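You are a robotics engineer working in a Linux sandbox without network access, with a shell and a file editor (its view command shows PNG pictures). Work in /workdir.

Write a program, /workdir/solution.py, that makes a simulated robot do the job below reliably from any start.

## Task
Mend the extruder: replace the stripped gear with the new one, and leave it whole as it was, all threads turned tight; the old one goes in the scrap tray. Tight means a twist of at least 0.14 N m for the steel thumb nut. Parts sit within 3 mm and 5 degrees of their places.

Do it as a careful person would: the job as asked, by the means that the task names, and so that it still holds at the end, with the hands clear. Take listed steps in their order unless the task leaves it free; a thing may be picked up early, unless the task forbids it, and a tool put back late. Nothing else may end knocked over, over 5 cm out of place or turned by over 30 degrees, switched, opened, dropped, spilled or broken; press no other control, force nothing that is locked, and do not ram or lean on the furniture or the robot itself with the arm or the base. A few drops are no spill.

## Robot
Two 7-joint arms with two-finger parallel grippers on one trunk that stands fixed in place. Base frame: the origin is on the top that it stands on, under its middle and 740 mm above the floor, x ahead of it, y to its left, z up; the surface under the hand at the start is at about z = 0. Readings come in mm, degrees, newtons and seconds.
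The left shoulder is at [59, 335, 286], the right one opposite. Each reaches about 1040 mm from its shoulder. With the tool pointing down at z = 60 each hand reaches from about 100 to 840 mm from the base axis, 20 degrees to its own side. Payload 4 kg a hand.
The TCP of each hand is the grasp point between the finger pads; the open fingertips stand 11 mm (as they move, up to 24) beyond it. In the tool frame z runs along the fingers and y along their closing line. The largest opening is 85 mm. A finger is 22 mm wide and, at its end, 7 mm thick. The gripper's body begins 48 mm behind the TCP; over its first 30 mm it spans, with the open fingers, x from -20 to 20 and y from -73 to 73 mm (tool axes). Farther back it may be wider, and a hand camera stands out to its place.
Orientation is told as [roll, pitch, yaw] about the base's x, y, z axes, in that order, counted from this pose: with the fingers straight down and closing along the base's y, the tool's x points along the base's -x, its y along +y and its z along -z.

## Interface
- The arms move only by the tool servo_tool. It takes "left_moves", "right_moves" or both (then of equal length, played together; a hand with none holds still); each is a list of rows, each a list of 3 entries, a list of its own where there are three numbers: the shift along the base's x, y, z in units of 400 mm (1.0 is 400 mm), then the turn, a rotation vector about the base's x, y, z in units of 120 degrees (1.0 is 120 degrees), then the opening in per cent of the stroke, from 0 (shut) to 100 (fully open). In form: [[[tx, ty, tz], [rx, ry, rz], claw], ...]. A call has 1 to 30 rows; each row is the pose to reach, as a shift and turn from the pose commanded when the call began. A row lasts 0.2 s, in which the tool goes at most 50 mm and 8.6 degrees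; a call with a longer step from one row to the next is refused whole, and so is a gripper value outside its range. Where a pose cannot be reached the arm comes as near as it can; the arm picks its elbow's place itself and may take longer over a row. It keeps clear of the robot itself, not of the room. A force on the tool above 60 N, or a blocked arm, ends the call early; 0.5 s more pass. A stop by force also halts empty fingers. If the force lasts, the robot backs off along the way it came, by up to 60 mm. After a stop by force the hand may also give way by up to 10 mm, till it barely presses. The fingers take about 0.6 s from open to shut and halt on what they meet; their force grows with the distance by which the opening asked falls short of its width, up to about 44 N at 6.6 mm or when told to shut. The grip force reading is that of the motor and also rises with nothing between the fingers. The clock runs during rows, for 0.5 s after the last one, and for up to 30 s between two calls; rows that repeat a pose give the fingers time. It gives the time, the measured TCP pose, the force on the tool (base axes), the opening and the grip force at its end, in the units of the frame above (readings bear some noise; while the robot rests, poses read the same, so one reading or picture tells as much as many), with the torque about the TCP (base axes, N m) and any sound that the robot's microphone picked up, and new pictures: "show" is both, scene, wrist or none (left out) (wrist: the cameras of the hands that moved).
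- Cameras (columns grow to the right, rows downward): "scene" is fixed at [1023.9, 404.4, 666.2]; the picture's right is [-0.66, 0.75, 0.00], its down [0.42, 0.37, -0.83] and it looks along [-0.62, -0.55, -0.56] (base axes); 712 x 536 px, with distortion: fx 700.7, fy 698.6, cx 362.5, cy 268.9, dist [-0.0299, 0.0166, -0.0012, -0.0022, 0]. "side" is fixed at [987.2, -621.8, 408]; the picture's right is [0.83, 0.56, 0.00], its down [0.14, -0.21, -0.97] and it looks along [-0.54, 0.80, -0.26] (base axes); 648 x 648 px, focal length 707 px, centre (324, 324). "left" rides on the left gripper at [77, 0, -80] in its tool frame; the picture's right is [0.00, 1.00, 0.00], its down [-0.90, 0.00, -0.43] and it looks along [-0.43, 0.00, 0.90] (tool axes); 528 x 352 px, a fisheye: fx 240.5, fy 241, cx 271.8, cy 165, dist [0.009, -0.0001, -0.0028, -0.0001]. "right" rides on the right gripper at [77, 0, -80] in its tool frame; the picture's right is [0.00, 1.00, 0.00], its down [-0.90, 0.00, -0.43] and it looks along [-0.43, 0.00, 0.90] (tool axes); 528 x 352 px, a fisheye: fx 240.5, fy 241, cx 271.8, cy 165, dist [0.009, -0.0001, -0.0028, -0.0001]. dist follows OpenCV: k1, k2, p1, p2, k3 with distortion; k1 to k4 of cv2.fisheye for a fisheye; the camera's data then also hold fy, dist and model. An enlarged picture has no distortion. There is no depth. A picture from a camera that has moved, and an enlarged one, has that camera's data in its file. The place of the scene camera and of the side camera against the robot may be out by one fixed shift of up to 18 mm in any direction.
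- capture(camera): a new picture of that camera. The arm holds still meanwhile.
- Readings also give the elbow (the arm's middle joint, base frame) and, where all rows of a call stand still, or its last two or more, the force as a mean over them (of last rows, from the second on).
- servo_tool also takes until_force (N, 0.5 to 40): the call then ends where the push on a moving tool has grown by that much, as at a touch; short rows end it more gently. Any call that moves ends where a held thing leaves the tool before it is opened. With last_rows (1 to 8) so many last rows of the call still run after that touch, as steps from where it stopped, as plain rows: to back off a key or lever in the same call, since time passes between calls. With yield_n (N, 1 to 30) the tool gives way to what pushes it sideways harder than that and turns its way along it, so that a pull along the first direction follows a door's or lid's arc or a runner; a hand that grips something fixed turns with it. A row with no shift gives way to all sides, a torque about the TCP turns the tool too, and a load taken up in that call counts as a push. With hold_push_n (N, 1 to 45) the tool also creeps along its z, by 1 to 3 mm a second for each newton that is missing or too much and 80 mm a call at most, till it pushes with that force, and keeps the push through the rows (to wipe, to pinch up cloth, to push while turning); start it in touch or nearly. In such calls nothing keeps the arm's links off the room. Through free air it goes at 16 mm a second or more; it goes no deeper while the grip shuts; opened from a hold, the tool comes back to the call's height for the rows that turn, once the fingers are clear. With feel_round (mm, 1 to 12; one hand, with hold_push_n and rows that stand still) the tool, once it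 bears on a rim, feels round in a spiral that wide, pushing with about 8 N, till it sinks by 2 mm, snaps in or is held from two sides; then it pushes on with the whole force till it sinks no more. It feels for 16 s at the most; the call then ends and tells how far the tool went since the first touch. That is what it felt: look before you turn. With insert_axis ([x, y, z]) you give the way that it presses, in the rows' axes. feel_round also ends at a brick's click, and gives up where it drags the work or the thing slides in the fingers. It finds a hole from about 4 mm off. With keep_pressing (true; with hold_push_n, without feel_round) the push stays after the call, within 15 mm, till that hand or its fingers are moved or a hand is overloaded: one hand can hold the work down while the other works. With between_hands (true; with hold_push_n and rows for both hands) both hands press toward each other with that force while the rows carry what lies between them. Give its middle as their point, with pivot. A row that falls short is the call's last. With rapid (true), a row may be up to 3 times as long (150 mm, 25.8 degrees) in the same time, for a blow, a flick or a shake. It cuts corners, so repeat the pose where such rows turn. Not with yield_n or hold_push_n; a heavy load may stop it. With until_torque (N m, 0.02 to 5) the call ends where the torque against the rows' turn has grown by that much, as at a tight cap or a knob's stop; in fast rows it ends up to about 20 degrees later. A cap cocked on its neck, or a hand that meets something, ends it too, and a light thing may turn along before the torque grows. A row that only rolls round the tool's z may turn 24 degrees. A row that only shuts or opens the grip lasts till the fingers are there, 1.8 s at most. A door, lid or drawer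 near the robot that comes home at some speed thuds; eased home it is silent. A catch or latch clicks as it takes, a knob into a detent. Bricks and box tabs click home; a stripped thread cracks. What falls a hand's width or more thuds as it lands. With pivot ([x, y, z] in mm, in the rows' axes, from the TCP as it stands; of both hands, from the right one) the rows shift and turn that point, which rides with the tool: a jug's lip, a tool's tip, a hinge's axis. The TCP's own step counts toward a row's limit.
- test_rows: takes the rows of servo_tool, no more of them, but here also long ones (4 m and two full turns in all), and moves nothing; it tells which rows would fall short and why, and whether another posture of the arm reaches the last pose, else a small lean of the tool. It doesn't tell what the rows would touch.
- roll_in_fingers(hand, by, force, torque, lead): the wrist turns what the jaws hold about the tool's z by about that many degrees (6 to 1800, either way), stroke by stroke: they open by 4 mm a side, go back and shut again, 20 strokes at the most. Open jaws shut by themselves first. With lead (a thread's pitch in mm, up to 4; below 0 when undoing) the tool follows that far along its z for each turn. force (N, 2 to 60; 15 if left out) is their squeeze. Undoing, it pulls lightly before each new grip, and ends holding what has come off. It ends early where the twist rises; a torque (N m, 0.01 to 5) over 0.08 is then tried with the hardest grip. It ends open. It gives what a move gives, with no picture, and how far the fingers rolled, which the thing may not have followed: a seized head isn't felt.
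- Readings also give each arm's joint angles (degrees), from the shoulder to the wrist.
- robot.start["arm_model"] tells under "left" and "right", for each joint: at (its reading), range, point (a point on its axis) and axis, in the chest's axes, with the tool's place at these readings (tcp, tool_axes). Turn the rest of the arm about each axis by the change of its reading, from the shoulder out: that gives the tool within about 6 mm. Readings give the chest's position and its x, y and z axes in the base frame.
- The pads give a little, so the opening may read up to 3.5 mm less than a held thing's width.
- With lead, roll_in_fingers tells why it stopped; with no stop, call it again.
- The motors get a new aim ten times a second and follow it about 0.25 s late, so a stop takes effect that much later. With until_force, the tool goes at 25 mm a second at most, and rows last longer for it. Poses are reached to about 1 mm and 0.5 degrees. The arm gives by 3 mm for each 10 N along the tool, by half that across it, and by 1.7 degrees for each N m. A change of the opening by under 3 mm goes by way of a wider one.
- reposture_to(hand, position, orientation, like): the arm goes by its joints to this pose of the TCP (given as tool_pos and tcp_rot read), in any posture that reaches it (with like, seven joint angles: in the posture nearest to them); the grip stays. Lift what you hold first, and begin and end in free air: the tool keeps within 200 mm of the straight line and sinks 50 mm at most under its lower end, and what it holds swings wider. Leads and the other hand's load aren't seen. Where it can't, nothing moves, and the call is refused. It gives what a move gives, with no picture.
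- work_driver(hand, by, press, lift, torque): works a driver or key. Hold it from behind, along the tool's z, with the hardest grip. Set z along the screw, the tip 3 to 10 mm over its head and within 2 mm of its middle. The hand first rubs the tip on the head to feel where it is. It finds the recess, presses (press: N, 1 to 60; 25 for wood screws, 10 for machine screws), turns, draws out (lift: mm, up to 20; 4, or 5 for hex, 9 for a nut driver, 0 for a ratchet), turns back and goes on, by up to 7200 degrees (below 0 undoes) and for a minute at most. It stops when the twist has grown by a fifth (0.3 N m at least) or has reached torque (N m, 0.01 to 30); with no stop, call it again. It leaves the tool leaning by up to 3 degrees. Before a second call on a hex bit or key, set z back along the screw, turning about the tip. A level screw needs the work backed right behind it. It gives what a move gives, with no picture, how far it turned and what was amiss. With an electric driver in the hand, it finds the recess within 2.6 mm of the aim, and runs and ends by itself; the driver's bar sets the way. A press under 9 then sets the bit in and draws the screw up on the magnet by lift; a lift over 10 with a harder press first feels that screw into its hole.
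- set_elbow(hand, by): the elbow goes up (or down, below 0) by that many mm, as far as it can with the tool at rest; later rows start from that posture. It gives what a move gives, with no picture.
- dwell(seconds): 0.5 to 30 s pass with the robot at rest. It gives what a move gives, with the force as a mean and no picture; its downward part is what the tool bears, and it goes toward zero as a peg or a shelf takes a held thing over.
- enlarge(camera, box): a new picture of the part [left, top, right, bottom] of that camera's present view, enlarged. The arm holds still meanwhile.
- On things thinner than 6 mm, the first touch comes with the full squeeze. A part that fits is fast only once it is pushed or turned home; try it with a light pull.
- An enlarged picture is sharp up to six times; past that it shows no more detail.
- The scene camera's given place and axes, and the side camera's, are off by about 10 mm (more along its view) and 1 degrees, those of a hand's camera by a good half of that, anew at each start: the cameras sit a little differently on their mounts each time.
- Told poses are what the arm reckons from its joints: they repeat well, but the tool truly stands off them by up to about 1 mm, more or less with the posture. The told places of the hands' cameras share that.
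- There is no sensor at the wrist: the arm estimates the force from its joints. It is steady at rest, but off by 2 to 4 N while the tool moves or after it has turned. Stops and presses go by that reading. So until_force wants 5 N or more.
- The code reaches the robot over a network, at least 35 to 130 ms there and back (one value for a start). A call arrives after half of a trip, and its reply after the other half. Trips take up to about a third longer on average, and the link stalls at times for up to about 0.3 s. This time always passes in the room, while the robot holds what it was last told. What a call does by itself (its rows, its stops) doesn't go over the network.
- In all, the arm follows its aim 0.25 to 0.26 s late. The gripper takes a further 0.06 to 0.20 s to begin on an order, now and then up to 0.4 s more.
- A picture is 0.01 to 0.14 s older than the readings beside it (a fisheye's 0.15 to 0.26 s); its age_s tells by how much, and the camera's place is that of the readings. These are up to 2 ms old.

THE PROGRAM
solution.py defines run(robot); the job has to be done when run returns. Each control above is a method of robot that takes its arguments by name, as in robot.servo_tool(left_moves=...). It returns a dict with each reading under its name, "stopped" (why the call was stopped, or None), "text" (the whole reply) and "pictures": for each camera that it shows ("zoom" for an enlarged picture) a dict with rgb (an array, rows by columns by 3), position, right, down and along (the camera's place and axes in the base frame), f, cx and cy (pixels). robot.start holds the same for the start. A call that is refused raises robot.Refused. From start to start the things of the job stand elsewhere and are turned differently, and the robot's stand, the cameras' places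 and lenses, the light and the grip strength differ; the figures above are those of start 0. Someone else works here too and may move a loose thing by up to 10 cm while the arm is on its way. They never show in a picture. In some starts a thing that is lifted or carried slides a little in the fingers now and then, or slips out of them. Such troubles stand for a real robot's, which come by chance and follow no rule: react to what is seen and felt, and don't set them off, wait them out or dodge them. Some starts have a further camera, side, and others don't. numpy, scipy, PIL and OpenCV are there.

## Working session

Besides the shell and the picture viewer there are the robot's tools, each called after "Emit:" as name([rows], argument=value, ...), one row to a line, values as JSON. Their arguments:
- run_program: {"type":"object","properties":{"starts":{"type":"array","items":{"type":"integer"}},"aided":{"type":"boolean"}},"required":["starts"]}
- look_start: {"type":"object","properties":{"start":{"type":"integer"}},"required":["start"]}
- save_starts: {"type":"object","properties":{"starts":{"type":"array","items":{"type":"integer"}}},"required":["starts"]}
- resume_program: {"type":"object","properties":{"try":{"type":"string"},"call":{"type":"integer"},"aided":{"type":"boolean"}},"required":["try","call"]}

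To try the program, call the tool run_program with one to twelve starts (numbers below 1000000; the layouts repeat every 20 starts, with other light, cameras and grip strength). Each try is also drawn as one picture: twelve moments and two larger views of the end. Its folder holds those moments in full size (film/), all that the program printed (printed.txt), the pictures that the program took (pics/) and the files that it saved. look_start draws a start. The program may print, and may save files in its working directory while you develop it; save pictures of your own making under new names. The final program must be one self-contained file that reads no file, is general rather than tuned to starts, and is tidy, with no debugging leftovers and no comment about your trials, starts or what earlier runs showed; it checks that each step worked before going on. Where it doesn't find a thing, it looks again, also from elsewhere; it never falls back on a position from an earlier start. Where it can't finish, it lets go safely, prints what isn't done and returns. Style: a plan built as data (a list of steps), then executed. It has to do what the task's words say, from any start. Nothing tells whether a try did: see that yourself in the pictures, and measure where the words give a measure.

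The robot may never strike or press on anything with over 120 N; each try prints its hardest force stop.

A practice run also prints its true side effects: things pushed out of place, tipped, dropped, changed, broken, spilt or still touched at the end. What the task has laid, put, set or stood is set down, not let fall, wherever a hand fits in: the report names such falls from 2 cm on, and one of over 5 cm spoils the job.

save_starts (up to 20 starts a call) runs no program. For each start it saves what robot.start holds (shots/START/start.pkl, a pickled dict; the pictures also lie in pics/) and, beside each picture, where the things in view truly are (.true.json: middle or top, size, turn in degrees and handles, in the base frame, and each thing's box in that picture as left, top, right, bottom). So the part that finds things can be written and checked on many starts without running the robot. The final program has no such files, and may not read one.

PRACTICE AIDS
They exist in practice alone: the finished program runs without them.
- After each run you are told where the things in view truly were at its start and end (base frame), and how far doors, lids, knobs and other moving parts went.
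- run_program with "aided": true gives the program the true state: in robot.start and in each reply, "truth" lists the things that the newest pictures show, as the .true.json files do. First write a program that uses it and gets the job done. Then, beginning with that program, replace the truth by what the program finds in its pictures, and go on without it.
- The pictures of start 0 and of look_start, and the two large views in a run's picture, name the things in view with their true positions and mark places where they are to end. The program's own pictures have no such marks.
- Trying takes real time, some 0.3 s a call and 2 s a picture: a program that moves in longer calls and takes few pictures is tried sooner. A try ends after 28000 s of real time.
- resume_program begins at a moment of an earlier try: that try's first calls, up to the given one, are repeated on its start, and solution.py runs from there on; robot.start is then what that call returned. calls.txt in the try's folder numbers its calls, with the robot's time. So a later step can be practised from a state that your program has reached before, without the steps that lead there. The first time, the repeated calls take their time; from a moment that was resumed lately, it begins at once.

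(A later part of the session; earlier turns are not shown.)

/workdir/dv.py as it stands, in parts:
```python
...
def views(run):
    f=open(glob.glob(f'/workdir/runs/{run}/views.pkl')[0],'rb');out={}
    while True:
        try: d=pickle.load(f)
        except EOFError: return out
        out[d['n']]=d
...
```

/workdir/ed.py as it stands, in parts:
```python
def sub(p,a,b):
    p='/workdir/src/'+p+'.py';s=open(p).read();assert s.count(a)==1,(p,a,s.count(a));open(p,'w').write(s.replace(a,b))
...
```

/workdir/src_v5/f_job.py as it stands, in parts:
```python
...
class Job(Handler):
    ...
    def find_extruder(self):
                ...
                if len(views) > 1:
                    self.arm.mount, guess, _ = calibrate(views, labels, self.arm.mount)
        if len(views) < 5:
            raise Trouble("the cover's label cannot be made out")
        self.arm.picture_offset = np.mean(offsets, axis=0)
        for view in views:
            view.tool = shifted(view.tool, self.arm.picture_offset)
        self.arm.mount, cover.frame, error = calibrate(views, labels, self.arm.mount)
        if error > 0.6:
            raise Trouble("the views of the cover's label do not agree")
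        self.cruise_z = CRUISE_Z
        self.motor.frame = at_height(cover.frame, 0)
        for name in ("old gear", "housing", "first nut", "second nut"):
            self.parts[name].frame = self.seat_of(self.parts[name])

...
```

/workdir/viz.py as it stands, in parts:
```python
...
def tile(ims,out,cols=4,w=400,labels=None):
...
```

```bash
cd /workdir && cp final_v5.py solution.py; grep -E "STATION|SHOT" runs/045_start132/log.txt | cut -c1-235 | head -45
```

```text
STATION -90 40 125 [([590.0, -50.0, 81.0], 90.0, 0, [77.0, 86.0])]
  SHOT pic tool [590.   -91.71 211.41] read-pic [-0.2   0.51 -0.21] cover [-0.11  1.85] 0.30 s0.87 at once
  SHOT pic tool [590.01 -91.62 211.52] read-pic [-0.21  0.62 -0.12] cover [0.01 1.76] 0.31 s0.87 13.3 chest [-0.0, -0.1, 285.7] [1.0, 0.0, 0.0] j [20.0, 41.7, -8.7, 63.5, 5.9, 75.2, 62.0]
  SHOT pic tool [590.01 -91.62 211.52] read-pic [-0.31  0.62 -0.22] cover [0.02 1.75] 0.31 s0.87 14.5 chest [-0.0, -0.1, 285.7] [1.0, 0.0, 0.0] j [20.0, 41.7, -8.7, 63.5, 5.9, 75.2, 62.0]
  SHOT pic tool [590.01 -91.62 211.52] read-pic [-0.21  0.62 -0.22] cover [0.01 1.76] 0.30 s0.87 18.1 chest [-0.0, -0.1, 285.7] [1.0, 0.0, 0.0] j [20.0, 41.7, -8.7, 63.5, 5.9, 75.2, 62.0]
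STATION 0 45 80 [([590.0, -50.0, 81.0], 90.0, 0, [77.0, 86.0])]
  SHOT pic tool [635.64 -51.53 166.94] read-pic [-0.24  0.23 -0.24] cover [-1.66  1.04] 0.35 s0.87 at once
  SHOT pic tool [635.54 -51.62 166.94] read-pic [-0.24  0.22 -0.24] cover [-1.43  0.92] 0.32 s0.87 23.4 chest [-0.0, -0.1, 285.7] [1.0, 0.0, 0.0] j [6.0, 66.0, -69.6, 49.1, 58.9, 91.3, 128.6]
  SHOT pic tool [635.53 -51.63 166.93] read-pic [-0.23  0.23 -0.33] cover [-1.44  0.91] 0.32 s0.87 24.5 chest [-0.0, -0.1, 285.7] [1.0, 0.0, 0.0] j [6.0, 66.0, -69.6, 49.1, 58.9, 91.3, 128.6]
  SHOT pic tool [635.53 -51.63 166.93] read-pic [-0.23  0.23 -0.33] cover [-1.44  0.9 ] 0.32 s0.87 28.1 chest [-0.0, -0.1, 285.7] [1.0, 0.0, 0.0] j [6.0, 66.0, -69.6, 49.1, 58.9, 91.3, 128.6]
STATION 0 0 45 [([590.0, -50.0, 81.0], 90.0, 0, [77.0, 86.0])]
  SHOT pic tool [590.01 -50.83 131.81] read-pic [-0.31  0.23 -0.11] cover [-1.28  1.57] 0.39 s0.86 at once
  SHOT pic tool [590.08 -50.86 131.68] read-pic [-0.28  0.16 -0.18] cover [-1.25  1.39] 0.36 s0.86 31.4 chest [-0.0, -0.1, 285.7] [1.0, 0.0, 0.0] j [2.0, 65.4, -70.5, 64.8, 59.5, 84.3, 119.3]
  SHOT pic tool [590.19 -50.86 131.69] read-pic [-0.39  0.16 -0.09] cover [-1.19  1.41] 0.37 s0.86 32.5 chest [-0.0, -0.1, 285.7] [1.0, 0.0, 0.0] j [2.0, 65.4, -70.5, 64.8, 59.5, 84.3, 119.3]
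  SHOT pic tool [590.19 -50.86 131.69] read-pic [-0.39  0.26 -0.19] cover [-1.18  1.41] 0.38 s0.86 36.1 chest [-0.0, -0.1, 285.7] [1.0, 0.0, 0.0] j [2.0, 65.4, -70.5, 64.8, 59.5, 84.3, 119.3]
STATION -90 0 45 [([590.0, -50.0, 81.0], 90.0, 0, [77.0, 86.0])]
  SHOT pic tool [590.79 -51.12 131.32] read-pic [-0.49  0.42 -0.32] cover [0.6  1.48] 0.35 s0.87 at once
  SHOT pic tool [590.8  -51.12 131.32] read-pic [-0.5   0.42 -0.22] cover [0.59 1.53] 0.36 s0.86 40.7 chest [-0.0, -0.1, 285.7] [1.0, 0.0, 0.0] j [24.5, 48.3, -6.4, 65.5, 5.0, 66.6, 59.1]
  SHOT pic tool [590.8  -51.12 131.32] read-pic [-0.5   0.42 -0.22] cover [0.59 1.52] 0.35 s0.86 41.8 chest [-0.0, -0.1, 285.7] [1.0, 0.0, 0.0] j [24.5, 48.3, -6.4, 65.5, 5.0, 66.6, 59.1]
  SHOT pic tool [590.8  -51.12 131.32] read-pic [-0.5   0.42 -0.22] cover [0.6  1.52] 0.35 s0.87 45.5 chest [-0.0, -0.1, 285.7] [1.0, 0.0, 0.0] j [24.5, 48.3, -6.4, 65.5, 5.0, 66.6, 59.1]
STATION -180 0 45 [([590.0, -50.0, 81.0], 90.0, 0, [77.0, 86.0])]
  SHOT pic tool [590.31 -51.27 131.2 ] read-pic [-0.01  0.17 -0.4 ] cover [ 1.92 -2.32] 0.13 s0.90 at once
  SHOT pic tool [590.31 -51.27 131.2 ] read-pic [-0.01  0.17 -0.4 ] cover [ 1.92 -2.32] 0.12 s0.91 50.1 chest [-0.0, -0.1, 285.7] [1.0, 0.0, 0.0] j [53.2, 57.9, 60.3, 67.9, -48.8, 79.1, 2.0]
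  SHOT pic tool [590.31 -51.27 131.2 ] read-pic [-0.01  0.17 -0.4 ] cover [ 1.93 -2.31] 0.09 s0.90 51.2 chest [-0.0, -0.1, 285.7] [1.0, 0.0, 0.0] j [53.2, 57.9, 60.3, 67.9, -48.8, 79.1, 2.0]
  SHOT pic tool [590.31 -51.27 131.2 ] read-pic [-0.01  0.17 -0.4 ] cover [ 1.92 -2.31] 0.12 s0.90 54.8 chest [-0.0, -0.1, 285.7] [1.0, 0.0, 0.0] j [53.2, 57.9, 60.3, 67.9, -48.8, 79.1, 2.0]
STATION -180 45 80 [([590.0, -50.0, 81.0], 90.0, 0, [77.0, 86.0])]
  SHOT pic tool [544.82 -51.15 166.68] read-pic [-0.42  0.15 -0.28] cover [ 1.96 -2.38] 0.09 s0.87 at once
  SHOT pic tool [544.9  -51.17 166.5 ] read-pic [-0.4   0.07 -0.3 ] cover [ 1.89 -2.16] 0.07 s0.88 57.9 chest [-0.0, -0.1, 285.7] [1.0, 0.0, 0.0] j [59.5, 51.8, 62.3, 75.3, -44.9, 78.6, 1.5]
  SHOT pic tool [544.9  -51.16 166.6 ] read-pic [-0.4   0.06 -0.4 ] cover [ 1.88 -2.15] 0.07 s0.88 59.0 chest [-0.0, -0.1, 285.7] [1.0, 0.0, 0.0] j [59.5, 51.7, 62.3, 75.3, -44.9, 78.6, 1.5]
  SHOT pic tool [544.9  -51.17 166.6 ] read-pic [-0.4   0.07 -0.4 ] cover [ 1.88 -2.15] 0.08 s0.88 62.7 chest [-0.0, -0.1, 285.7] [1.0, 0.0, 0.0] j [59.5, 51.7, 62.3, 75.3, -44.9, 78.6, 1.5]
STATION -260 10 60 [([590.0, -50.0, 81.0], 90.0, 0, [77.0, 86.0])]
  SHOT pic tool [588.33 -41.39 145.95] read-pic [-0.53  0.39 -0.25] cover [ 0.04 -3.69] -0.00 s0.88 at once
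  SHOT pic tool [588.38 -41.37 146.16] read-pic [-0.58  0.37 -0.26] cover [ 0.14 -3.78] -0.01 s0.88 67.7 chest [-0.0, -0.1, 285.7] [1.0, 0.0, 0.0] j [56.9, 63.5, 75.3, 65.6, -60.0, 88.9, -75.0]
  SHOT pic tool [588.37 -41.38 146.05] read-pic [-0.57  0.38 -0.15] cover [ 0.15 -3.8 ] 0.00 s0.88 68.8 chest [-0.0, -0.1, 285.7] [1.0, 0.0, 0.0] j [56.9, 63.5, 75.3, 65.6, -60.0, 88.9, -75.0]
  SHOT pic tool [588.38 -41.38 146.05] read-pic [-0.58  0.38 -0.15] cover [ 0.15 -3.8 ] 0.00 s0.87 72.5 chest [-0.0, -0.1, 285.7] [1.0, 0.0, 0.0] j [56.9, 63.5, 75.3, 65.6, -60.0, 88.9, -75.0]
STATION -90 45 60 [([590.0, -50.0, 81.0], 90.0, 0, [77.0, 86.0])]
  SHOT pic tool [590.3  -96.49 146.5 ] read-pic [-0.4   0.39 -0.2 ] cover [-0.09  2.26] 0.40 s0.87 at once
  SHOT pic tool [590.39 -96.59 146.5 ] read-pic [-0.39  0.39 -0.2 ] cover [0.  2.1] 0.37 s0.87 78.2 chest [-0.0, -0.1, 285.7] [1.0, 0.0, 0.0] j [0.1, 55.1, -53.5, 69.1, 42.8, 75.3, 39.1]
  SHOT pic tool [590.39 -96.6  146.5 ] read-pic [-0.39  0.4  -0.2 ] cover [0.  2.1] 0.37 s0.87 79.3 chest [-0.0, -0.1, 285.7] [1.0, 0.0, 0.0] j [0.1, 55.1, -53.5, 69.1, 42.8, 75.3, 39.1]
  SHOT pic tool [590.39 -96.59 146.5 ] read-pic [-0.39  0.39 -0.2 ] cover [0.   2.11] 0.37 s0.87 83.0 chest [-0.0, -0.1, 285.7] [1.0, 0.0, 0.0] j [0.1, 55.1, -53.5, 69.1, 42.8, 75.3, 39.1]
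STATION -90 40 125 [([590.0, -50.0, 81.0], 90.0, 0, [77.0, 86.0])]
  SHOT pic tool [590.29 -92.11 211.42] read-pic [-0.39  0.31 -0.02] cover [0.2  2.49] 0.41 s0.90 at once
  SHOT pic tool [590.17 -92.12 211.33] read-pic [-0.27  0.32 -0.13] cover [0.12 2.49] 0.39 s0.90 86.1 chest [-0.0, -0.1, 285.7] [1.0, 0.0, 0.0] j [1.2, 51.9, -56.0, 62.5, 40.9, 83.9, 41.2]
  SHOT pic tool [590.28 -92.12 211.33] read-pic [-0.38  0.32 -0.03] cover [0.23 2.5 ] 0.39 s0.90 87.3 chest [-0.0, -0.1, 285.7] [1.0, 0.0, 0.0] j [1.2, 51.9, -56.0, 62.5, 40.9, 83.9, 41.2]
  SHOT pic tool [590.28 -92.12 211.33] read-pic [-0.38  0.32 -0.03] cover [0.22 2.51] 0.39 s0.90 90.9 chest [-0.0, -0.1, 285.7] [1.0, 0.0, 0.0] j [1.2, 51.9, -56.0, 62.5, 40.9, 83.9, 41.2]
```

```bash
cd /workdir && cat > e.py <<'EOF'
from ed import *
sub('f_job','if error > 0.6:','if error > 1.4:')
EOF
cat ed.py; python e.py; grep -n "error > 1.4" src/f_job.py; python build.py dev
```

```text
def sub(p,a,b):
    p='/workdir/src/'+p+'.py';s=open(p).read();assert s.count(a)==1,(p,a,s.count(a));open(p,'w').write(s.replace(a,b))
def between(p,a,b,new):
    p='/workdir/src/'+p+'.py';s=open(p).read();i=s.index(a);j=s.index(b,i+1) if b else len(s);open(p,'w').write(s[:i]+new+s[j:])
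59:        if error > 1.4:
1645 lines
```

Emit:
run_program(starts=[132,127], aided=true)

```text
start 132: the program ran to its end; ended at 844 s after 365 calls; force stops 0; side effects: none; picture: runs/046_start132/film.png
truly, at the start (base frame, mm): new gear middle [654.0, -76.0, 18.0], turned 78.0 degrees; gear housing middle [590.0, -51.0, 66.0], turned 90.0 degrees; housing cover middle [590.0, -50.0, 81.0], turned 90.0 degrees; steel thumb nut middle [604.0, -89.0, 92.0], turned 90.0 degrees; steel thumb nut middle [576.0, -11.0, 92.0], turned 90.0 degrees; scrap tray top [532.0, 78.0, 13.0], turned -27.0 degrees; yellow patch plug middle [488.0, -428.0, 14.0], turned 90.0 degrees; scrap tray middle [532.0, 78.0, 20.0], turned -27.0 degrees; extruder leaflet middle [296.0, -74.0, 133.0], turned 86.0 degrees; yellow patch lead middle [355.0, -428.0, 12.0]; extruder motor middle [590.0, -50.0, 53.0], turned 90.0 degrees; extruder project board middle [590.0, -50.0, 25.0], turned 90.0 degrees; patch lead board middle [355.0, -528.0, 5.0], turned 90.0 degrees; yellow patch plug middle [222.0, -428.0, 14.0], turned 90.0 degrees; blue t-shirt middle [373.0, 423.0, 34.0], its own corners (two of the hem, then the upper outer ends) [[374.0, 492.0, 2.0], [373.0, 436.0, 1.0], [280.0, 395.0, 1.0], [455.0, 482.0, 5.0]], the middle of its top edge [368.0, 332.0, 2.0], 21% lying open
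truly, at the end (base frame, mm): new gear middle [590.0, -38.0, 66.0], turned 154.0 degrees; gear housing middle [591.0, -51.0, 66.0], turned 90.0 degrees; housing cover middle [590.0, -51.0, 81.0], turned 89.0 degrees; steel thumb nut middle [604.0, -89.0, 92.0], turned 70.0 degrees; steel thumb nut middle [576.0, -11.0, 92.0], turned 72.0 degrees; stripped gear middle [541.0, 68.0, 22.0], turned 90.0 degrees; scrap tray top [532.0, 78.0, 13.0], turned -27.0 degrees; extruder motor middle [590.0, -50.0, 53.0], turned 90.0 degrees; extruder project board middle [590.0, -50.0, 25.0], turned 90.0 degrees; scrap tray middle [532.0, 78.0, 20.0], turned -27.0 degrees; extruder leaflet middle [296.0, -74.0, 133.0], turned 86.0 degrees; blue t-shirt middle [373.0, 423.0, 34.0], its own corners (two of the hem, then the upper outer ends) [[374.0, 492.0, 2.0], [373.0, 436.0, 1.0], [280.0, 395.0, 1.0], [455.0, 482.0, 5.0]], the middle of its top edge [368.0, 332.0, 2.0], 21% lying open; yellow patch plug middle [488.0, -428.0, 14.0], turned 90.0 degrees; yellow patch lead middle [355.0, -428.0, 12.0]
done 365 843.7

start 127: the program ran to its end; ended at 872 s after 370 calls; force stops 0; side effects: none; picture: runs/046_start127/film.png
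truly, at the start (base frame, mm): new gear middle [719.0, -56.0, 18.0], turned -149.0 degrees; gear housing middle [590.0, 49.0, 66.0], turned 90.0 degrees; housing cover middle [590.0, 50.0, 81.0], turned 90.0 degrees; steel thumb nut middle [604.0, 11.0, 92.0], turned 90.0 degrees; steel thumb nut middle [576.0, 89.0, 92.0], turned 90.0 degrees; scrap tray top [733.0, 35.0, 13.0], turned -84.0 degrees; extruder leaflet middle [294.0, 26.0, 133.0], turned 99.0 degrees; extruder motor middle [590.0, 50.0, 53.0], turned 90.0 degrees; extruder project board middle [590.0, 50.0, 25.0], turned 90.0 degrees; yellow patch plug middle [488.0, -328.0, 14.0], turned 90.0 degrees; yellow patch lead middle [355.0, -328.0, 12.0]; blue t-shirt middle [373.0, 523.0, 34.0], its own corners (two of the hem, then the upper outer ends) [[374.0, 592.0, 2.0], [373.0, 536.0, 1.0], [280.0, 495.0, 1.0], [455.0, 582.0, 5.0]], the middle of its top edge [368.0, 432.0, 2.0], 21% lying open; yellow patch plug middle [222.0, -328.0, 14.0], turned 90.0 degrees; patch lead board middle [355.0, -428.0, 5.0], turned 90.0 degrees
truly, at the end (base frame, mm): new gear middle [590.0, 61.0, 66.0], turned -145.0 degrees; gear housing middle [591.0, 49.0, 66.0], turned 90.0 degrees; housing cover middle [591.0, 49.0, 81.0], turned 90.0 degrees; steel thumb nut middle [604.0, 10.0, 92.0], turned 84.0 degrees; steel thumb nut middle [576.0, 88.0, 92.0], turned 87.0 degrees; stripped gear middle [728.0, 36.0, 23.0], turned 15.0 degrees; scrap tray top [733.0, 35.0, 13.0], turned -84.0 degrees; extruder motor middle [590.0, 49.0, 53.0], turned 90.0 degrees; extruder project board middle [590.0, 50.0, 25.0], turned 90.0 degrees; scrap tray middle [734.0, 35.0, 19.0], turned -84.0 degrees; extruder leaflet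 middle [294.0, 26.0, 133.0], turned 99.0 degrees; blue t-shirt middle [373.0, 523.0, 34.0], its own corners (two of the hem, then the upper outer ends) [[374.0, 592.0, 2.0], [373.0, 536.0, 1.0], [280.0, 495.0, 1.0], [455.0, 582.0, 5.0]], the middle of its top edge [368.0, 432.0, 2.0], 21% lying open; yellow patch plug middle [488.0, -328.0, 14.0], turned 90.0 degrees; yellow patch lead middle [355.0, -328.0, 12.0]
fit the new gear: the new gear does not lie as it was seen
done 370 872.3
```

```bash
cd /workdir && cp final_v5.py solution.py; grep -E "CAL 8|STEP|MEASURE|PICK|FEEL|POSTS|SEAT|!!" runs/046_start132/log.txt | cut -c1-190; echo; grep -B14 -A4 '!! fit' runs/046_start127/log.txt | cut -c1-260
```

```text
STEP 0 find the extruder call 2 t 2.2 cpu 1
  CAL 8 [2.06 2.73 7.37] [ 0.25 -0.4   0.93] [590.19 -51.59  77.  ] y-0.6 ax[ 0. -0.]  rms 0.73 [587.78 -50.71  77.43] y3.2 ax[-0.8 -0. ] s0.87
  CAL 8 [2.06 2.84 7.12] [ 0.25 -0.4   0.93] [589.83 -51.2   77.  ] y-0.6 ax[ 0. -0.]  rms 0.73 [587.78 -50.71  77.43] y3.2 ax[-0.8 -0. ] s0.87
STEP 1 find the scrap tray call 42 t 66.5 cpu 26
  MEASURE 57 tray L0 [531.57  78.19   9.  ] y62.3 ax[0. 0.] s0.88 [([532.0, 78.0, 20.0], -27.0, 0, [9.0, 31.0])]
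STEP 2 find the new gear call 57 t 93.8 cpu 32
  MEASURE 63 new gear L0 [653.35 -78.9    9.  ] y-2.2 ax[0. 0.] s0.90 [([654.0, -76.0, 18.0], 78.0, 0, [9.0, 28.0])]
STEP 3 undo the first thumb nut call 63 t 103.5 cpu 35
  MEASURE 66 first nut L0 [603.48 -89.87  86.  ] y-0.7 ax[0. 0.] s0.67 [([604.0, -89.0, 92.0], 90.0, 0, [86.0, 99.0]), ([576.0, -11.0, 92.0], 90.0, 0, [86.0, 99.0])]
  FEEL short 0.50
  PICK first nut True [ -0.1    0.13 -26.41] y89.9 ax[-0.   0.1]  [([604.0, -89.0, 92.0], 90.0, 0, [86.0, 99.0]), ([576.0, -11.0, 92.0], 90.0, 0, [86.0, 99.0])]
  FEEL short -0.72
  MEASURE 98 first nut L0 [ 590.4  -229.51    9.  ] y0.1 ax[0. 0.] s0.94 [([591.0, -228.0, 16.0], 117.0, 0, [9.0, 22.0]), ([576.0, -12.0, 92.0], 90.0, 0, [86.0, 99.0])]
STEP 4 undo the second thumb nut call 98 t 220.8 cpu 38
  MEASURE 100 second nut L0 [576.07 -14.06  86.  ] y-0.5 ax[0. 0.] s0.75 [([591.0, -228.0, 16.0], 117.0, 0, [9.0, 22.0]), ([576.0, -12.0, 92.0], 90.0, 0, [86.0, 99.0])]
  FEEL short 0.42
  PICK second nut True [ -0.26   0.21 -26.22] y90.1 ax[-0.3 -0.1]  [([591.0, -228.0, 16.0], 117.0, 0, [9.0, 22.0]), ([576.0, -11.0, 92.0], 90.0, 0, [86.0, 99.0])]
  FEEL short -0.62
  MEASURE 132 second nut L0 [ 530.54 -240.89    9.  ] y-0.1 ax[0. 0.] s0.95 [([591.0, -228.0, 16.0], 117.0, 0, [9.0, 22.0]), ([532.0, -240.0, 16.0], 117.0, 0, [9.0, 22.0])]
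STEP 5 take off the cover call 132 t 341.5 cpu 42
  MEASURE 134 cover L0 [589.64 -51.84  77.  ] y0.7 ax[0. 0.] s0.90 [([589.0, -50.0, 82.0], 91.0, 0, [77.0, 86.0])]
  FEEL short 0.29
  PICK cover True [ -0.64   0.21 -24.72] y89.7 ax[ 0. -0.]  [([590.0, -50.0, 82.0], 91.0, 0, [77.0, 86.0])]
  FEEL short 0.18
  MEASURE 150 cover L0 [ 649.84 -161.68    9.  ] y-0.2 ax[0. 0.] s0.83 [([650.0, -160.0, 14.0], 91.0, 0, [9.0, 18.0])]
STEP 6 take off the gear housing call 150 t 367.5 cpu 44
  MEASURE 152 housing L0 [590.24 -52.27  55.  ] y0.4 ax[0. 0.] s0.95 [([590.0, -51.0, 66.0], 91.0, 0, [55.0, 77.0])]
  FEEL short -0.30
  PICK housing True [  0.19   0.28 -25.07] y89.6 ax[ 0.1 -0. ]  [([590.0, -51.0, 66.0], 91.0, 0, [55.0, 77.0])]
  FEEL short 0.03
  MEASURE 168 housing L0 [ 510.99 -131.29    9.  ] y-0.7 ax[0. 0.] s0.98 [([512.0, -131.0, 20.0], 90.0, 0, [9.0, 31.0])]
STEP 7 put the stripped gear in the scrap tray call 168 t 392.9 cpu 45
  MEASURE 170 tray L0 [533.08  75.94   9.  ] y62.3 ax[0. 0.] s0.89 [([532.0, 78.0, 20.0], -27.0, 0, [9.0, 31.0])]
  MEASURE 172 old gear L0 [589.49 -40.16  56.7 ] y2.2 ax[0. 0.] s0.73 [([589.0, -38.0, 66.0], 92.0, 0, [57.0, 76.0])]
  FEEL short 0.03
  PICK old gear True [  0.1    0.14 -31.04] y89.8 ax[0.1 0. ]  [([590.0, -38.0, 66.0], 92.0, 1, [57.0, 76.0])]
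  MEASURE 182 tray L0 [533.14  75.35   9.  ] y61.9 ax[0. 0.] s0.90 [([532.0, 78.0, 20.0], -27.0, 0, [9.0, 31.0])]
  FEEL short -0.44
  MEASURE 190 tray L0 [533.21  75.97   9.  ] y62.1 ax[0. 0.] s0.90 [([532.0, 78.0, 20.0], -27.0, 0, [9.0, 31.0])]
  MEASURE 192 old gear L0 [541.85  66.14  13.  ] y0.0 ax[0. 0.] s0.77 [([541.0, 68.0, 22.0], 90.0, 0, [13.0, 32.0])]
STEP 8 fit the new gear call 192 t 425.4 cpu 51
  MEASURE 194 motor L0 [590.18 -52.27   0.  ] y0.6 ax[0. 0.] s0.75 [([590.0, -50.0, 53.0], 91.0, 0, [13.0, 93.0])]
  POSTS new gear [589.93 -40.26  56.7 ] y-0.0 ax[0. 0.]  seat [590.05 -40.27  56.7 ] y0.6 ax[0. 0.]  last [589.93 -40.26   0.  ] y0.6 ax[0. 0.] s0.64
  MEASURE 197 new gear L0 [654.53 -78.25   9.  ] y-2.2 ax[0. 0.] s0.88 [([654.0, -76.0, 18.0], 78.0, 0, [9.0, 28.0])]
  FEEL short -0.19
  PICK new gear True [  0.11   0.32 -30.96] y165.0 ax[0.2 0.1]  [([654.0, -77.0, 18.0], 79.0, 1, [9.0, 28.0])]
  FEEL short -0.26
  SEAT new gear True [590.17 -39.21  57.8 ] y75.8 ax[0. 0.]  [([590.0, -38.0, 66.0], 156.0, 0, [57.0, 76.0])]
STEP 9 put the gear housing back call 219 t 462.4 cpu 55
  MEASURE 222 motor L0 [589.83 -51.39  -0.  ] y0.8 ax[0. 0.] s0.82 [([590.0, -50.0, 53.0], 91.0, 0, [13.0, 93.0])]
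  POSTS housing [589.61 -51.28  55.  ] y0.7 ax[0. 0.]  seat [589.83 -51.39  55.  ] y0.8 ax[0. 0.]  last [575.17 -12.67   0.  ] y0.8 ax[0. 0.] s0.85
  MEASURE 225 housing L0 [ 510.66 -130.59    9.  ] y-0.5 ax[0. 0.] s0.98 [([512.0, -131.0, 20.0], 90.0, 0, [9.0, 31.0])]
  FEEL short 0.19
  PICK housing True [ -0.2    0.14 -25.96] y89.8 ax[ 0.  -0.1]  [([512.0, -131.0, 20.0], 90.0, 0, [9.0, 31.0])]
  FEEL short -0.46
  SEAT housing True [590.44 -50.53  55.33] y1.0 ax[0. 0.]  [([590.0, -51.0, 66.0], 91.0, 0, [55.0, 77.0])]
STEP 10 put the cover back call 245 t 497.1 cpu 57
  MEASURE 248 housing L0 [589.9  -50.94  55.  ] y1.0 ax[0. 0.] s0.97 [([590.0, -51.0, 66.0], 91.0, 0, [55.0, 77.0])]
  POSTS cover [589.58 -51.37  77.  ] y0.6 ax[0. 0.]  seat [589.9  -50.94  77.  ] y1.0 ax[0. 0.]  last [575.18 -12.56   0.  ] y1.0 ax[0. 0.] s0.82
  MEASURE 251 cover L0 [ 649.56 -160.2     9.  ] y0.0 ax[0. 0.] s0.83 [([650.0, -160.0, 14.0], 91.0, 0, [9.0, 18.0])]
  FEEL short 0.02
  PICK cover True [  0.15   0.17 -24.43] y89.9 ax[-0.1 -0.2]  [([650.0, -160.0, 14.0], 90.0, 0, [9.0, 18.0])]
  FEEL short -0.03
  SEAT cover True [590.77 -50.97  77.77] y0.8 ax[0. 0.]  [([590.0, -50.0, 82.0], 91.0, 0, [77.0, 86.0])]
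STEP 11 screw the second thumb nut tight call 271 t 528.9 cpu 59
  MEASURE 274 cover L0 [590.05 -51.38  77.  ] y0.5 ax[0. 0.] s0.93 [([590.0, -50.0, 82.0], 91.0, 0, [77.0, 86.0])]
  POSTS second nut [575.14 -12.69  86.  ] y-0.0 ax[0. 0.]  seat [575.7  -12.51  86.  ] y0.5 ax[0. 0.]  last [575.14 -12.69   0.  ] y0.5 ax[0. 0.] s0.82
  MEASURE 277 second nut L0 [ 530.84 -239.73    9.  ] y-0.2 ax[0. 0.] s0.96 [([591.0, -228.0, 16.0], 117.0, 0, [9.0, 22.0]), ([532.0, -240.0, 16.0], 117.0, 0, [9.0, 22.0])]
  FEEL short 0.00
  PICK second nut True [  0.15   0.04 -25.8 ] y89.9 ax[0.2 0.1]  [([591.0, -228.0, 16.0], 117.0, 0, [9.0, 22.0]), ([532.0, -240.0, 16.0], 117.0, 0, [9.0, 22.0])]
  FEEL short -0.90
  SEAT second nut True [576.98 -11.67  86.14] y-7.0 ax[ 0. -0.]  [([591.0, -228.0, 16.0], 117.0, 0, [9.0, 22.0]), ([577.0, -11.0, 92.0], 71.0, 0, [86.0, 99.0])]
STEP 12 screw the first thumb nut tight call 315 t 682.4 cpu 62
  MEASURE 318 cover L0 [590.57 -51.81  77.  ] y-1.9 ax[0. 0.] s0.95 [([591.0, -51.0, 81.0], 89.0, 0, [77.0, 86.0])]
  POSTS first nut [602.83 -90.06  86.  ] y-0.0 ax[0. 0.]  seat [603.28 -91.25  86.  ] y-1.9 ax[0. 0.]  last [602.83 -90.06   0.  ] y-1.9 ax[0. 0.] s0.72
  MEASURE 321 first nut L0 [ 590.42 -228.37    9.  ] y0.2 ax[0. 0.] s0.89 [([591.0, -228.0, 16.0], 117.0, 0, [9.0, 22.0]), ([577.0, -11.0, 92.0], 71.0, 0, [86.0, 99.0])]
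  FEEL short -0.12
  PICK first nut True [ -0.34   0.15 -25.58] y90.0 ax[ 0.  -0.1]  [([591.0, -228.0, 16.0], 117.0, 0, [9.0, 22.0]), ([577.0, -11.0, 92.0], 71.0, 0, [86.0, 99.0])]
  FEEL short -0.67
  SEAT first nut True [603.42 -90.06  86.3 ] y-9.1 ax[ 0. -0.]  [([604.0, -89.0, 92.0], 70.0, 0, [86.0, 99.0]), ([576.0, -11.0, 92.0], 72.0, 0, [86.0, 99.0])]
STEP 13 see that the stripped gear is still in the scrap tray call 359 t 833.9 cpu 65
  MEASURE 362 tray L0 [532.28  76.55   9.  ] y62.1 ax[0. 0.] s0.89 [([532.0, 78.0, 20.0], -27.0, 0, [9.0, 31.0])]
  MEASURE 364 old gear L0 [540.81  67.43  13.  ] y0.3 ax[0. 0.] s0.76 [([541.0, 68.0, 22.0], 90.0, 0, [13.0, 32.0])]
STEP 14 bring the hand clear call 364 t 839.9 cpu 67
!! done 365 843.7

  MEASURE 185 old gear L0 [726.48  37.18  14.33] y-74.0 ax[11.4 -0.2] s0.69 [([728.0, 36.0, 23.0], 15.0, 11, [10.0, 36.0])]
STEP 8 fit the new gear call 185 t 420.4 cpu 46
    . 186 servo t424.0 [591.5  -5.8 134.1] [  0.1   0.2 -90. ] F [-1.6  1.6 -1.2] Tz 0.0 op 25.8 0.1 j [34 51  5 59 -5 70 61] ('d', [-122.3, 19.3, -1.7], 0)   
   fit 187 motor r3 [590.75  50.54  -0.26] y-0.2 ax[0. 0.] s0.77 L0 0.6s
   fit 187 motor r10 [590.79  50.54  -0.21] y-0.1 ax[0. 0.] s0.76 L0 0.5s
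  MEASURE 187 motor L0 [590.79  50.53   0.  ] y-0.1 ax[0. 0.] s0.77 [([591.0, 50.0, 53.0], 90.0, 0, [13.0, 93.0])]
  POSTS new gear [590.53  62.65  56.7 ] y-0.0 ax[0. 0.]  seat [590.81  62.53  56.7 ] y-0.1 ax[0. 0.]  last [590.53  62.65   0.  ] y-0.1 ax[0. 0.] s0.63
    . 189 servo t427.5 [ 714.7 -112.4  134.1] [  2.8   1.1 -89.8] F [-1.   0.  -1.5] Tz 0.03 op 25.8 0.0 j [20 60  4 40 -4 77 74] ('d', [123.3, -106.9, 0.6], 0)   
   fit 190 new gear r3 [719.3  -55.23  10.46] y-3.9 ax[0. 0.] s0.87 L0 0.3s
   fit 190 new gear r10 [719.3  -55.23  10.46] y-3.9 ax[0. 0.] s0.87 L0 0.2s
  MEASURE 190 new gear L0 [719.38 -55.37   9.  ] y-3.9 ax[0. 0.] s0.87 [([719.0, -56.0, 18.0], -149.0, 0, [9.0, 28.0])]
    . 191 servo t429.7 [718.6 -61.2 135.4] [  0.    7.7 -93.9] F [ 0.1 -0.4 -0.6] Tz -0.07 op 25.8 0.1 j [19 65  2 30 -9 83 68] ('d', [4.3, 51.3, 1.1], -4)   
    . 192 servo t431.5 [719.  -61.   58.3] [  0.    8.  -93.9] F [-1.2  0.6 -0.7] Tz -0.02 op 25.8 0.1 j [ 20  68   4  37 -11  73  71] ('d', [0.2, 0.0, -76.8], 0)   
   fit 193 new gear r3 [719.87 -54.17   9.  ] y-0.2 ax[0. 0.] s0.06 L0 0.3s
!! fit the new gear: the new gear does not lie as it was seen
    . 194 servo t433.7 [719.2 -61.3 135.9] [  0.1   8.  -93.9] F [-0.3 -0.2 -0.4] Tz 0.0 op 25.8 0.1 j [ 20  64   3  30 -11  83  69] ('d', [0.0, 0.0, 77.0], 0)   
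    . 195 servo t435.5 [590.8  -5.5 134.1] [ -0.2   0.  -89.8] F [-0.6  1.3  0. ] Tz 0.08 op 25.8 0.1 j [34 51  5 59 -4 70 61] ('d', [-128.3, 56.7, -1.5], 4)   
   fit 196 motor r3 [590.92  50.38   0.03] y-0.1 ax[0. 0.] s0.77 L0 0.5s
   fit 196 motor r10 [590.92  50.38   0.03] y-0.1 ax[0. 0.] s0.77 L0 0.5s
```

```bash
cd /workdir && grep -n "does not lie as it was seen" -B62 -A14 src/e_bench.py
```

```text
300-    def push_clear(self, part):
301-        """Push a part away from what hems it in, with the side of the shut fingers."""
302-        if part.frame[2, 3] > BOARD_Z + 15 or self.in_tray(part.frame):
303-            return
304-        solids = self.solids(part, part.frame[2, 3] + 1) + self.leaflet()
305-        outline, middle = apply(part.frame, hull(part.lie.body)), part.frame[:3, 3]
306-        angles = yaw_of(part.frame) + np.arange(0, 360, 90 if part.upright.period else 15)
307-        stops = np.linspace(0, 30 + part.lie.body[0].half_y, 4)
308-        paths = [np.outer(stops, turn([0, 0, angle])[:, 0]) for angle in angles]
309-        rooms = [[clearance(outline + shift, solids) for shift in path] for path in paths]
310-        for room, path, angle in sorted(zip(rooms, paths, angles), key=lambda plan: -plan[0][-1]):
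311-            way = unit(path[-1])
312-            behind = [*(middle + way * (((outline - middle) @ way).min() - 16))[:2], BOARD_Z + 2]
313-            leans = [np.zeros(3)] + [turn([0, 0, angle + side])[:, 0] * 25 for side in range(0, 360, 90)]
314-            tools = [self.arm.pose_at(behind, angle * self.arm.mirror + side, lean) for lean in leans
315-                     for side in range(0, 360, 90)]
316-            tools = [tool @ pose([0, 0, -fingertip(0) - tilt_of(tool @ DOWN) / 6]) for tool in tools]
317-            passed = [(shape, shifted(frame, -shift)) for shape, frame in solids for shift in path]
318-            number = self.easiest(tools, 0, passed) if min(room) > min(room[0], 2) - 3 else None
319-            if number is not None:
320-                self.arm.claw = 0.0
321-                self.travel(tools[number] @ pose([0, 0, -40]))
322-                self.arm.move(tools[number] @ pose([0, 0, -40]), 20)
323-                if self.feel(tools[number], 4) < 3:
324-                    self.arm.slide(shifted(self.arm.aim, path[-1]), 5, until_force=1.5 * TOUCH)
325-                    part.frame, part.fallen = shifted(part.frame, path[-1]), True
326-                return self.arm.strive(shifted(self.arm.aim, -5 * way) @ pose([0, 0, -40]))
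327-
328-    def easiest_grip(self, part, frame, grips):
329-        """The easiest (yaw, pitch, offset) at which there is room to take a part from a pose, or None."""
330-        tools = [frame @ part.lie.grip(*grip) for grip in grips]
331-        number = self.easiest(tools, part.lie.width + FINGER_ROOM, self.solids(part, frame[2, 3] + 1))
332-        return None if number is None else grips[number]
333-
334-    def choose_grip(self, part):
335-        for grips in part.lie.grips():
336-            grip = self.easiest_grip(part, part.frame, grips)
337-            if grip:
338-                return grip
339-        self.push_clear(part)
340-        raise Trouble(f"there was no room to take the {part.name}")
341-
342-    def glance(self, part, reach):
343-        """A part just under the hand, and the view of it. If the extruder hides it, the last measure stands."""
344-        view = self.look_at(part, part.frame, 6)
345-        free, screened = (len(view.edges(part.lie.shape, part.frame, around=around)[0])
346-                          for around in ((), self.screens(part)))
347-        return Fit(part.frame, SEEN) if screened < 0.7 * free else self.fit_near(view, part, part.frame, reach), view
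348-
349-    def pick(self, part):
350-        """Close the fingers on a part that has just been measured. Tells whether it sits square in them."""
351-        lie = part.lie
352-        self.arm.claw = lie.width + FINGER_ROOM
353-        yaw, pitch, offset = self.choose_grip(part)
354-        grip = lie.grip(yaw, pitch, offset)
355-        hover = part.frame @ grip @ pose([0, 0, lie.grip_z - top_of(lie.shape) - 6])
356-        self.travel(hover)
357-        self.arm.move(hover, 20)
358-        fit, _ = self.glance(part, 3)
359-        if fit.score < 0.7 * SEEN:
360-            if part.fallen:
361-                self.push_clear(part)
362:            raise Trouble(f"the {part.name} does not lie as it was seen")
363-        part.frame = fit.frame if lie.period else pose(fit.frame[:3, 3], axes=part.frame[:3, :3])
364-        if self.feel(part.frame @ grip, 4) > 1.5:
365-            raise Trouble(f"the fingers met something on their way to the {part.name}")
366-        self.arm.grip(0)
367-        self.held, self.hold = part, inverse(self.arm.tool) @ part.frame
368-        if not self.holding():
369-            self.let_go()
370-            part.fallen = True
371-            raise Trouble(f"the fingers did not get the {part.name}")
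372-        fit, view = self.glance(part, 2)
373-        if fit.score > 0.7 * SEEN:
374-            self.hold = inverse(view.tool) @ fit.frame
375-        part.fallen = lie is not part.upright
376-        return tilt_of(part.frame) < 1 and not (pitch or offset or part.fallen)
```

```bash
cd /workdir && grep -A32 '!! fit' runs/046_start127/log.txt | grep -E "MEASURE|fit |PICK" | cut -c1-200; for s in 129 130 133; do cat runs/044_start$s/printed.txt; done
```

```text
!! fit the new gear: the new gear does not lie as it was seen
   fit 196 motor r3 [590.92  50.38   0.03] y-0.1 ax[0. 0.] s0.77 L0 0.5s
   fit 196 motor r10 [590.92  50.38   0.03] y-0.1 ax[0. 0.] s0.77 L0 0.5s
  MEASURE 196 motor L0 [590.91  50.38   0.  ] y-0.1 ax[0. 0.] s0.77 [([591.0, 50.0, 53.0], 90.0, 0, [13.0, 93.0])]
   fit 199 new gear r3 [719.67 -54.01   7.75] y0.4 ax[0. 0.] s0.08 L0 0.8s
   fit 199 new gear r10 [719.6  -53.98   8.16] y-8.4 ax[0. 0.] s0.08 L0 0.6s
  MEASURE 199 new gear L0 [719.54 -53.88   9.  ] y-8.6 ax[0. 0.] s0.08 [([699.0, -79.0, 18.0], -148.0, 0, [9.0, 28.0])]
   fit 201 new gear r2 [699.01 -78.15   9.  ] y-3.1 ax[0. 0.] s0.71 L0 0.2s
   fit 201 new gear r2 [731.36  38.29   9.  ] y5.4 ax[0. 0.] s0.42 L0 0.2s
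   fit 201 new gear r2 [649.56 -86.93   9.  ] y-3.1 ax[0. 0.] s0.24 L0 0.2s
   fit 201 new gear r2 [649.87 -45.64   9.  ] y-4.2 ax[0. 0.] s0.19 L0 0.2s
   fit 201 new gear r2 [731.36  38.28   9.  ] y5.3 ax[0. 0.] s0.42 L0 0.2s
   fit 201 new gear r2 [699.01 -78.15   9.  ] y-3.0 ax[0. 0.] s0.71 L0 0.2s
   fit 201 new gear r2 [699.01 -78.15   9.  ] y-3.1 ax[0. 0.] s0.71 L0 0.2s
   fit 201 new gear r2 [699.01 -78.15   9.  ] y-3.0 ax[0. 0.] s0.71 L0 0.2s
   fit 202 new gear r3 [698.95 -77.88   9.97] y-3.2 ax[0. 0.] s0.95 L0 0.2s
   fit 202 new gear r10 [698.95 -77.88   9.97] y-3.2 ax[0. 0.] s0.95 L0 0.2s
   fit 204 new gear r3 [699.61 -78.49  10.06] y-3.3 ax[0. 0.] s0.85 L0 0.3s
   fit 204 new gear r10 [699.61 -78.49  10.06] y-3.3 ax[0. 0.] s0.85 L0 0.1s
  MEASURE 204 new gear L0 [699.62 -78.61   9.  ] y-3.3 ax[0. 0.] s0.85 [([699.0, -79.0, 18.0], -148.0, 0, [9.0, 28.0])]
   fit 207 new gear r3 [699.54 -79.01   9.  ] y-3.1 ax[0. 0.] s0.83 L0 0.3s
   fit 210 new gear r2 [699.62 -79.17   9.  ] y-3.7 ax[0. 0.] s0.70 L0 0.2s
put the gear housing back: the housing does not lie as it was seen
The extruder is mended.
screw the first thumb nut tight: the first nut does not lie as it was seen
The extruder is mended.
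screw the first thumb nut tight: the first nut does not lie as it was seen
The extruder is mended.
```

```bash
cd /workdir && awk '/STEP 7/,/STEP 8/' runs/046_start127/log.txt | grep -v "   fit" | cut -c1-230; grep -E "old gear" runs/046_start127/log.txt | tail -2 | cut -c1-200; python - <<'EOF'
import sys
sys.path.insert(0,'/workdir')
from dv import *
V=[d for d in views('046_start127') if d['n'] in (183,185,367,369)]
ims=[cv2.imdecode(d['jpg'],1) for d in V]
viz.tile(ims,'pics/a.png',2,500,[str(d['n']) for d in V])
EOF
```

```text
STEP 7 put the stripped gear in the scrap tray call 159 t 382.5 cpu 40
    . 160 servo t385.2 [723.1 -27.4 135.1] [  7.7   4.2 -89.7] F [-0.6 -0.7 -0.6] Tz -0.03 op 65.4 0.1 j [ 36  65  47  38 -44  79  80] ('d', [211.0, -101.6, 1.4], 0)   
  MEASURE 161 tray L0 [731.64  36.36   8.09] y5.6 ax[ 9.3 -0.6] s0.89 [([734.0, 35.0, 19.0], -84.0, 11, [0.0, 39.0])]
    . 162 servo t387.5 [590.7   6.3 134.5] [  0.2  -0.2 -89.9] F [ 0.5 -0.6 -0.8] Tz -0.06 op 65.4 0.0 j [ 51  57  48  58 -40  79  79] ('d', [-131.6, 33.6, -1.3], 0)   
  MEASURE 163 old gear L0 [591.26  61.57  56.7 ] y1.3 ax[0. 0.] s0.70 [([591.0, 61.0, 66.0], 90.0, 0, [57.0, 76.0])]
    . 164 servo t390.9 [591.   61.9 134. ] [ -0.1   0.  -88.5] F [ 0.1 -0.4  0.2] Tz 0.06 op 26.2 0.0 j [ 51  61  46  47 -40  84  72] ('d', [0.3, 55.2, -0.1], 1)   
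    . 165 servo t392.3 [591.5  61.5 105.6] [ -0.1   0.  -88.5] F [-0.3 -0.5  0. ] Tz 0.03 op 26.2 0.1 j [ 52  63  47  49 -41  80  74] ('d', [0.1, -0.1, -28.8], 0)   
    . 167 servo t394.7 [590.8  62.2  87.8] [ -0.1   0.1 -89. ] F [ 0.  -0.1 -0.4] Tz 0.15 op 26.2 0.1 j [ 52  64  46  51 -42  78  74] ('d', [-0.5, 0.1, -17.8], 0) {'until_force': 6.0}  
  FEEL short 0.21
    . 168 servo t395.9 [590.9  62.2  87.9] [ -0.1   0.1 -89. ] F [-0.4 -0.3 -0.6] Tz 0.15 op 12.9 34.1 j [ 52  64  46  51 -42  78  74] ('d', [0.0, 0.0, 0.0], 0)   
  PICK old gear True [  0.47   0.21 -31.28] y89.9 ax[ 0.  -0.1]  [([591.0, 61.0, 66.0], 90.0, 1, [57.0, 76.0])]
    . 170 servo t398.3 [590.4  61.7 109.1] [ -0.1   0.1 -89. ] F [-0.6  0.4  0.2] Tz -0.19 op 12.9 33.6 j [ 52  63  46  49 -41  80  73] ('d', [0.0, 0.0, 21.5], 0) {'until_force': 12.0}  
    . 171 servo t399.7 [590.4  62.  143.3] [ -0.1   0.1 -89. ] F [ 0.8  0.9 -0.2] Tz -0.23 op 12.9 33.7 j [ 51  61  48  46 -41  85  72] ('d', [0.0, 0.0, 34.2], 0)   
    . 172 servo t401.7 [720.5 -27.3 146.2] [  8.1   4.3 -89.8] F [ 0.2  0.8 -1.5] Tz -0.1 op 12.9 34.2 j [ 37  64  47  38 -44  79  81] ('d', [129.3, -89.1, 2.3], -1)   
  MEASURE 173 tray L0 [731.91  35.18   7.71] y5.6 ax[ 9.3 -0.6] s0.89 [([734.0, 35.0, 19.0], -84.0, 11, [0.0, 39.0])]
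    . 174 servo t404.4 [719.6 -27.1 145.2] [  -2.     9.1 -165. ] F [1.3 0.5 1.9] Tz -0.14 op 12.9 33.5 j [ 39  66  57  40 -53  82   8] ('d', [-0.0, -0.0, 0.0], -74)   
    . 175 servo t406.6 [722.6  34.1 146. ] [  -3.    11.6 -165.2] F [ 0.4  0.4 -0.5] Tz -0.21 op 12.9 33.6 j [ 40  68  56  31 -53  81   0] ('d', [1.9, 62.4, 0.4], 0)   
    . 176 servo t408.2 [722.3  34.3  74.9] [  -3.    11.6 -165.2] F [ 1.4 -0.3  0.3] Tz -0.11 op 12.9 34.1 j [ 43  72  56  39 -56  73   4] ('d', [-0.2, 0.4, -71.4], 0)   
    . 177 servo t411.3 [722.2  35.   46.6] [  -3.    11.6 -165.2] F [ 0.8 -0.7  1.3] Tz 0.07 op 12.9 33.8 j [ 43  74  54  40 -56  70   5] ('d', [-0.1, 0.4, -32.0], 0) {'until_force': 6.0} stopped in row 12 (right hand): the force 
  FEEL short -0.18
    . 178 servo t412.5 [722.1  34.9  46.4] [  -3.    11.6 -165.2] F [ 1.1 -0.4  0.1] Tz 0.07 op 25.8 0.0 j [ 43  74  54  40 -56  70   5] ('d', [0.0, 0.0, 0.0], 0)   
    . 179 servo t413.9 [719.3  32.7  64.7] [  -3.    11.6 -165.2] F [ 0.6 -1.2  0.7] Tz -0.16 op 25.8 0.0 j [ 43  72  54  41 -55  72   5] ('d', [-3.3, -1.9, 18.1], 0)   
    . 180 servo t415.4 [718.9  32.9 136.4] [  -3.    11.6 -165.2] F [-0.5  0.3  0.5] Tz -0.05 op 25.8 0.1 j [ 41  68  54  35 -52  79   2] ('d', [0.0, 0.0, 71.7], 0)   
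    . 181 servo t417.4 [719.5  32.7 136.3] [ 10.6   5.7 -89.5] F [ 0.   0.7 -1.2] Tz 0.1 op 25.8 0.0 j [30 63  7 33 -7 72 63] ('d', [-0.0, -0.0, 0.0], 73)   
    . 182 servo t418.7 [721.3 -27.5 135.7] [  7.8   4.5 -89.9] F [-1.   0.8 -1. ] Tz -0.13 op 25.8 0.0 j [26 61  6 38 -7 72 68] ('d', [2.5, -60.8, -0.6], 0)   
  MEASURE 183 tray L0 [732.31  35.59   8.19] y5.7 ax[ 9.3 -0.6] s0.88 [([734.0, 35.0, 19.0], -84.0, 11, [0.0, 39.0])]
    . 184 servo t420.4 [713.3 -25.  136.1] [  7.9   4.4 -89.9] F [-1.  -0.4 -0.5] Tz -0.03 op 25.8 0.0 j [26 60  6 41 -6 71 68] ('d', [-7.7, 2.8, 0.0], 0)   
  MEASURE 185 old gear L0 [726.48  37.18  14.33] y-74.0 ax[11.4 -0.2] s0.69 [([728.0, 36.0, 23.0], 15.0, 11, [10.0, 36.0])]
STEP 8 fit the new gear call 185 t 420.4 cpu 46
   fit 369 old gear r10 [726.91  37.06  15.42] y-65.1 ax[11.4  0.4] s0.66 L0 0.8s
  MEASURE 369 old gear L0 [726.91  37.06  15.42] y-65.1 ax[11.4  0.4] s0.66 [([728.0, 36.0, 23.0], 15.0, 11, [10.0, 36.0])]Traceback (most recent call last):
  File "<stdin>", line 4, in <module>
TypeError: 'int' object is not subscriptable
```

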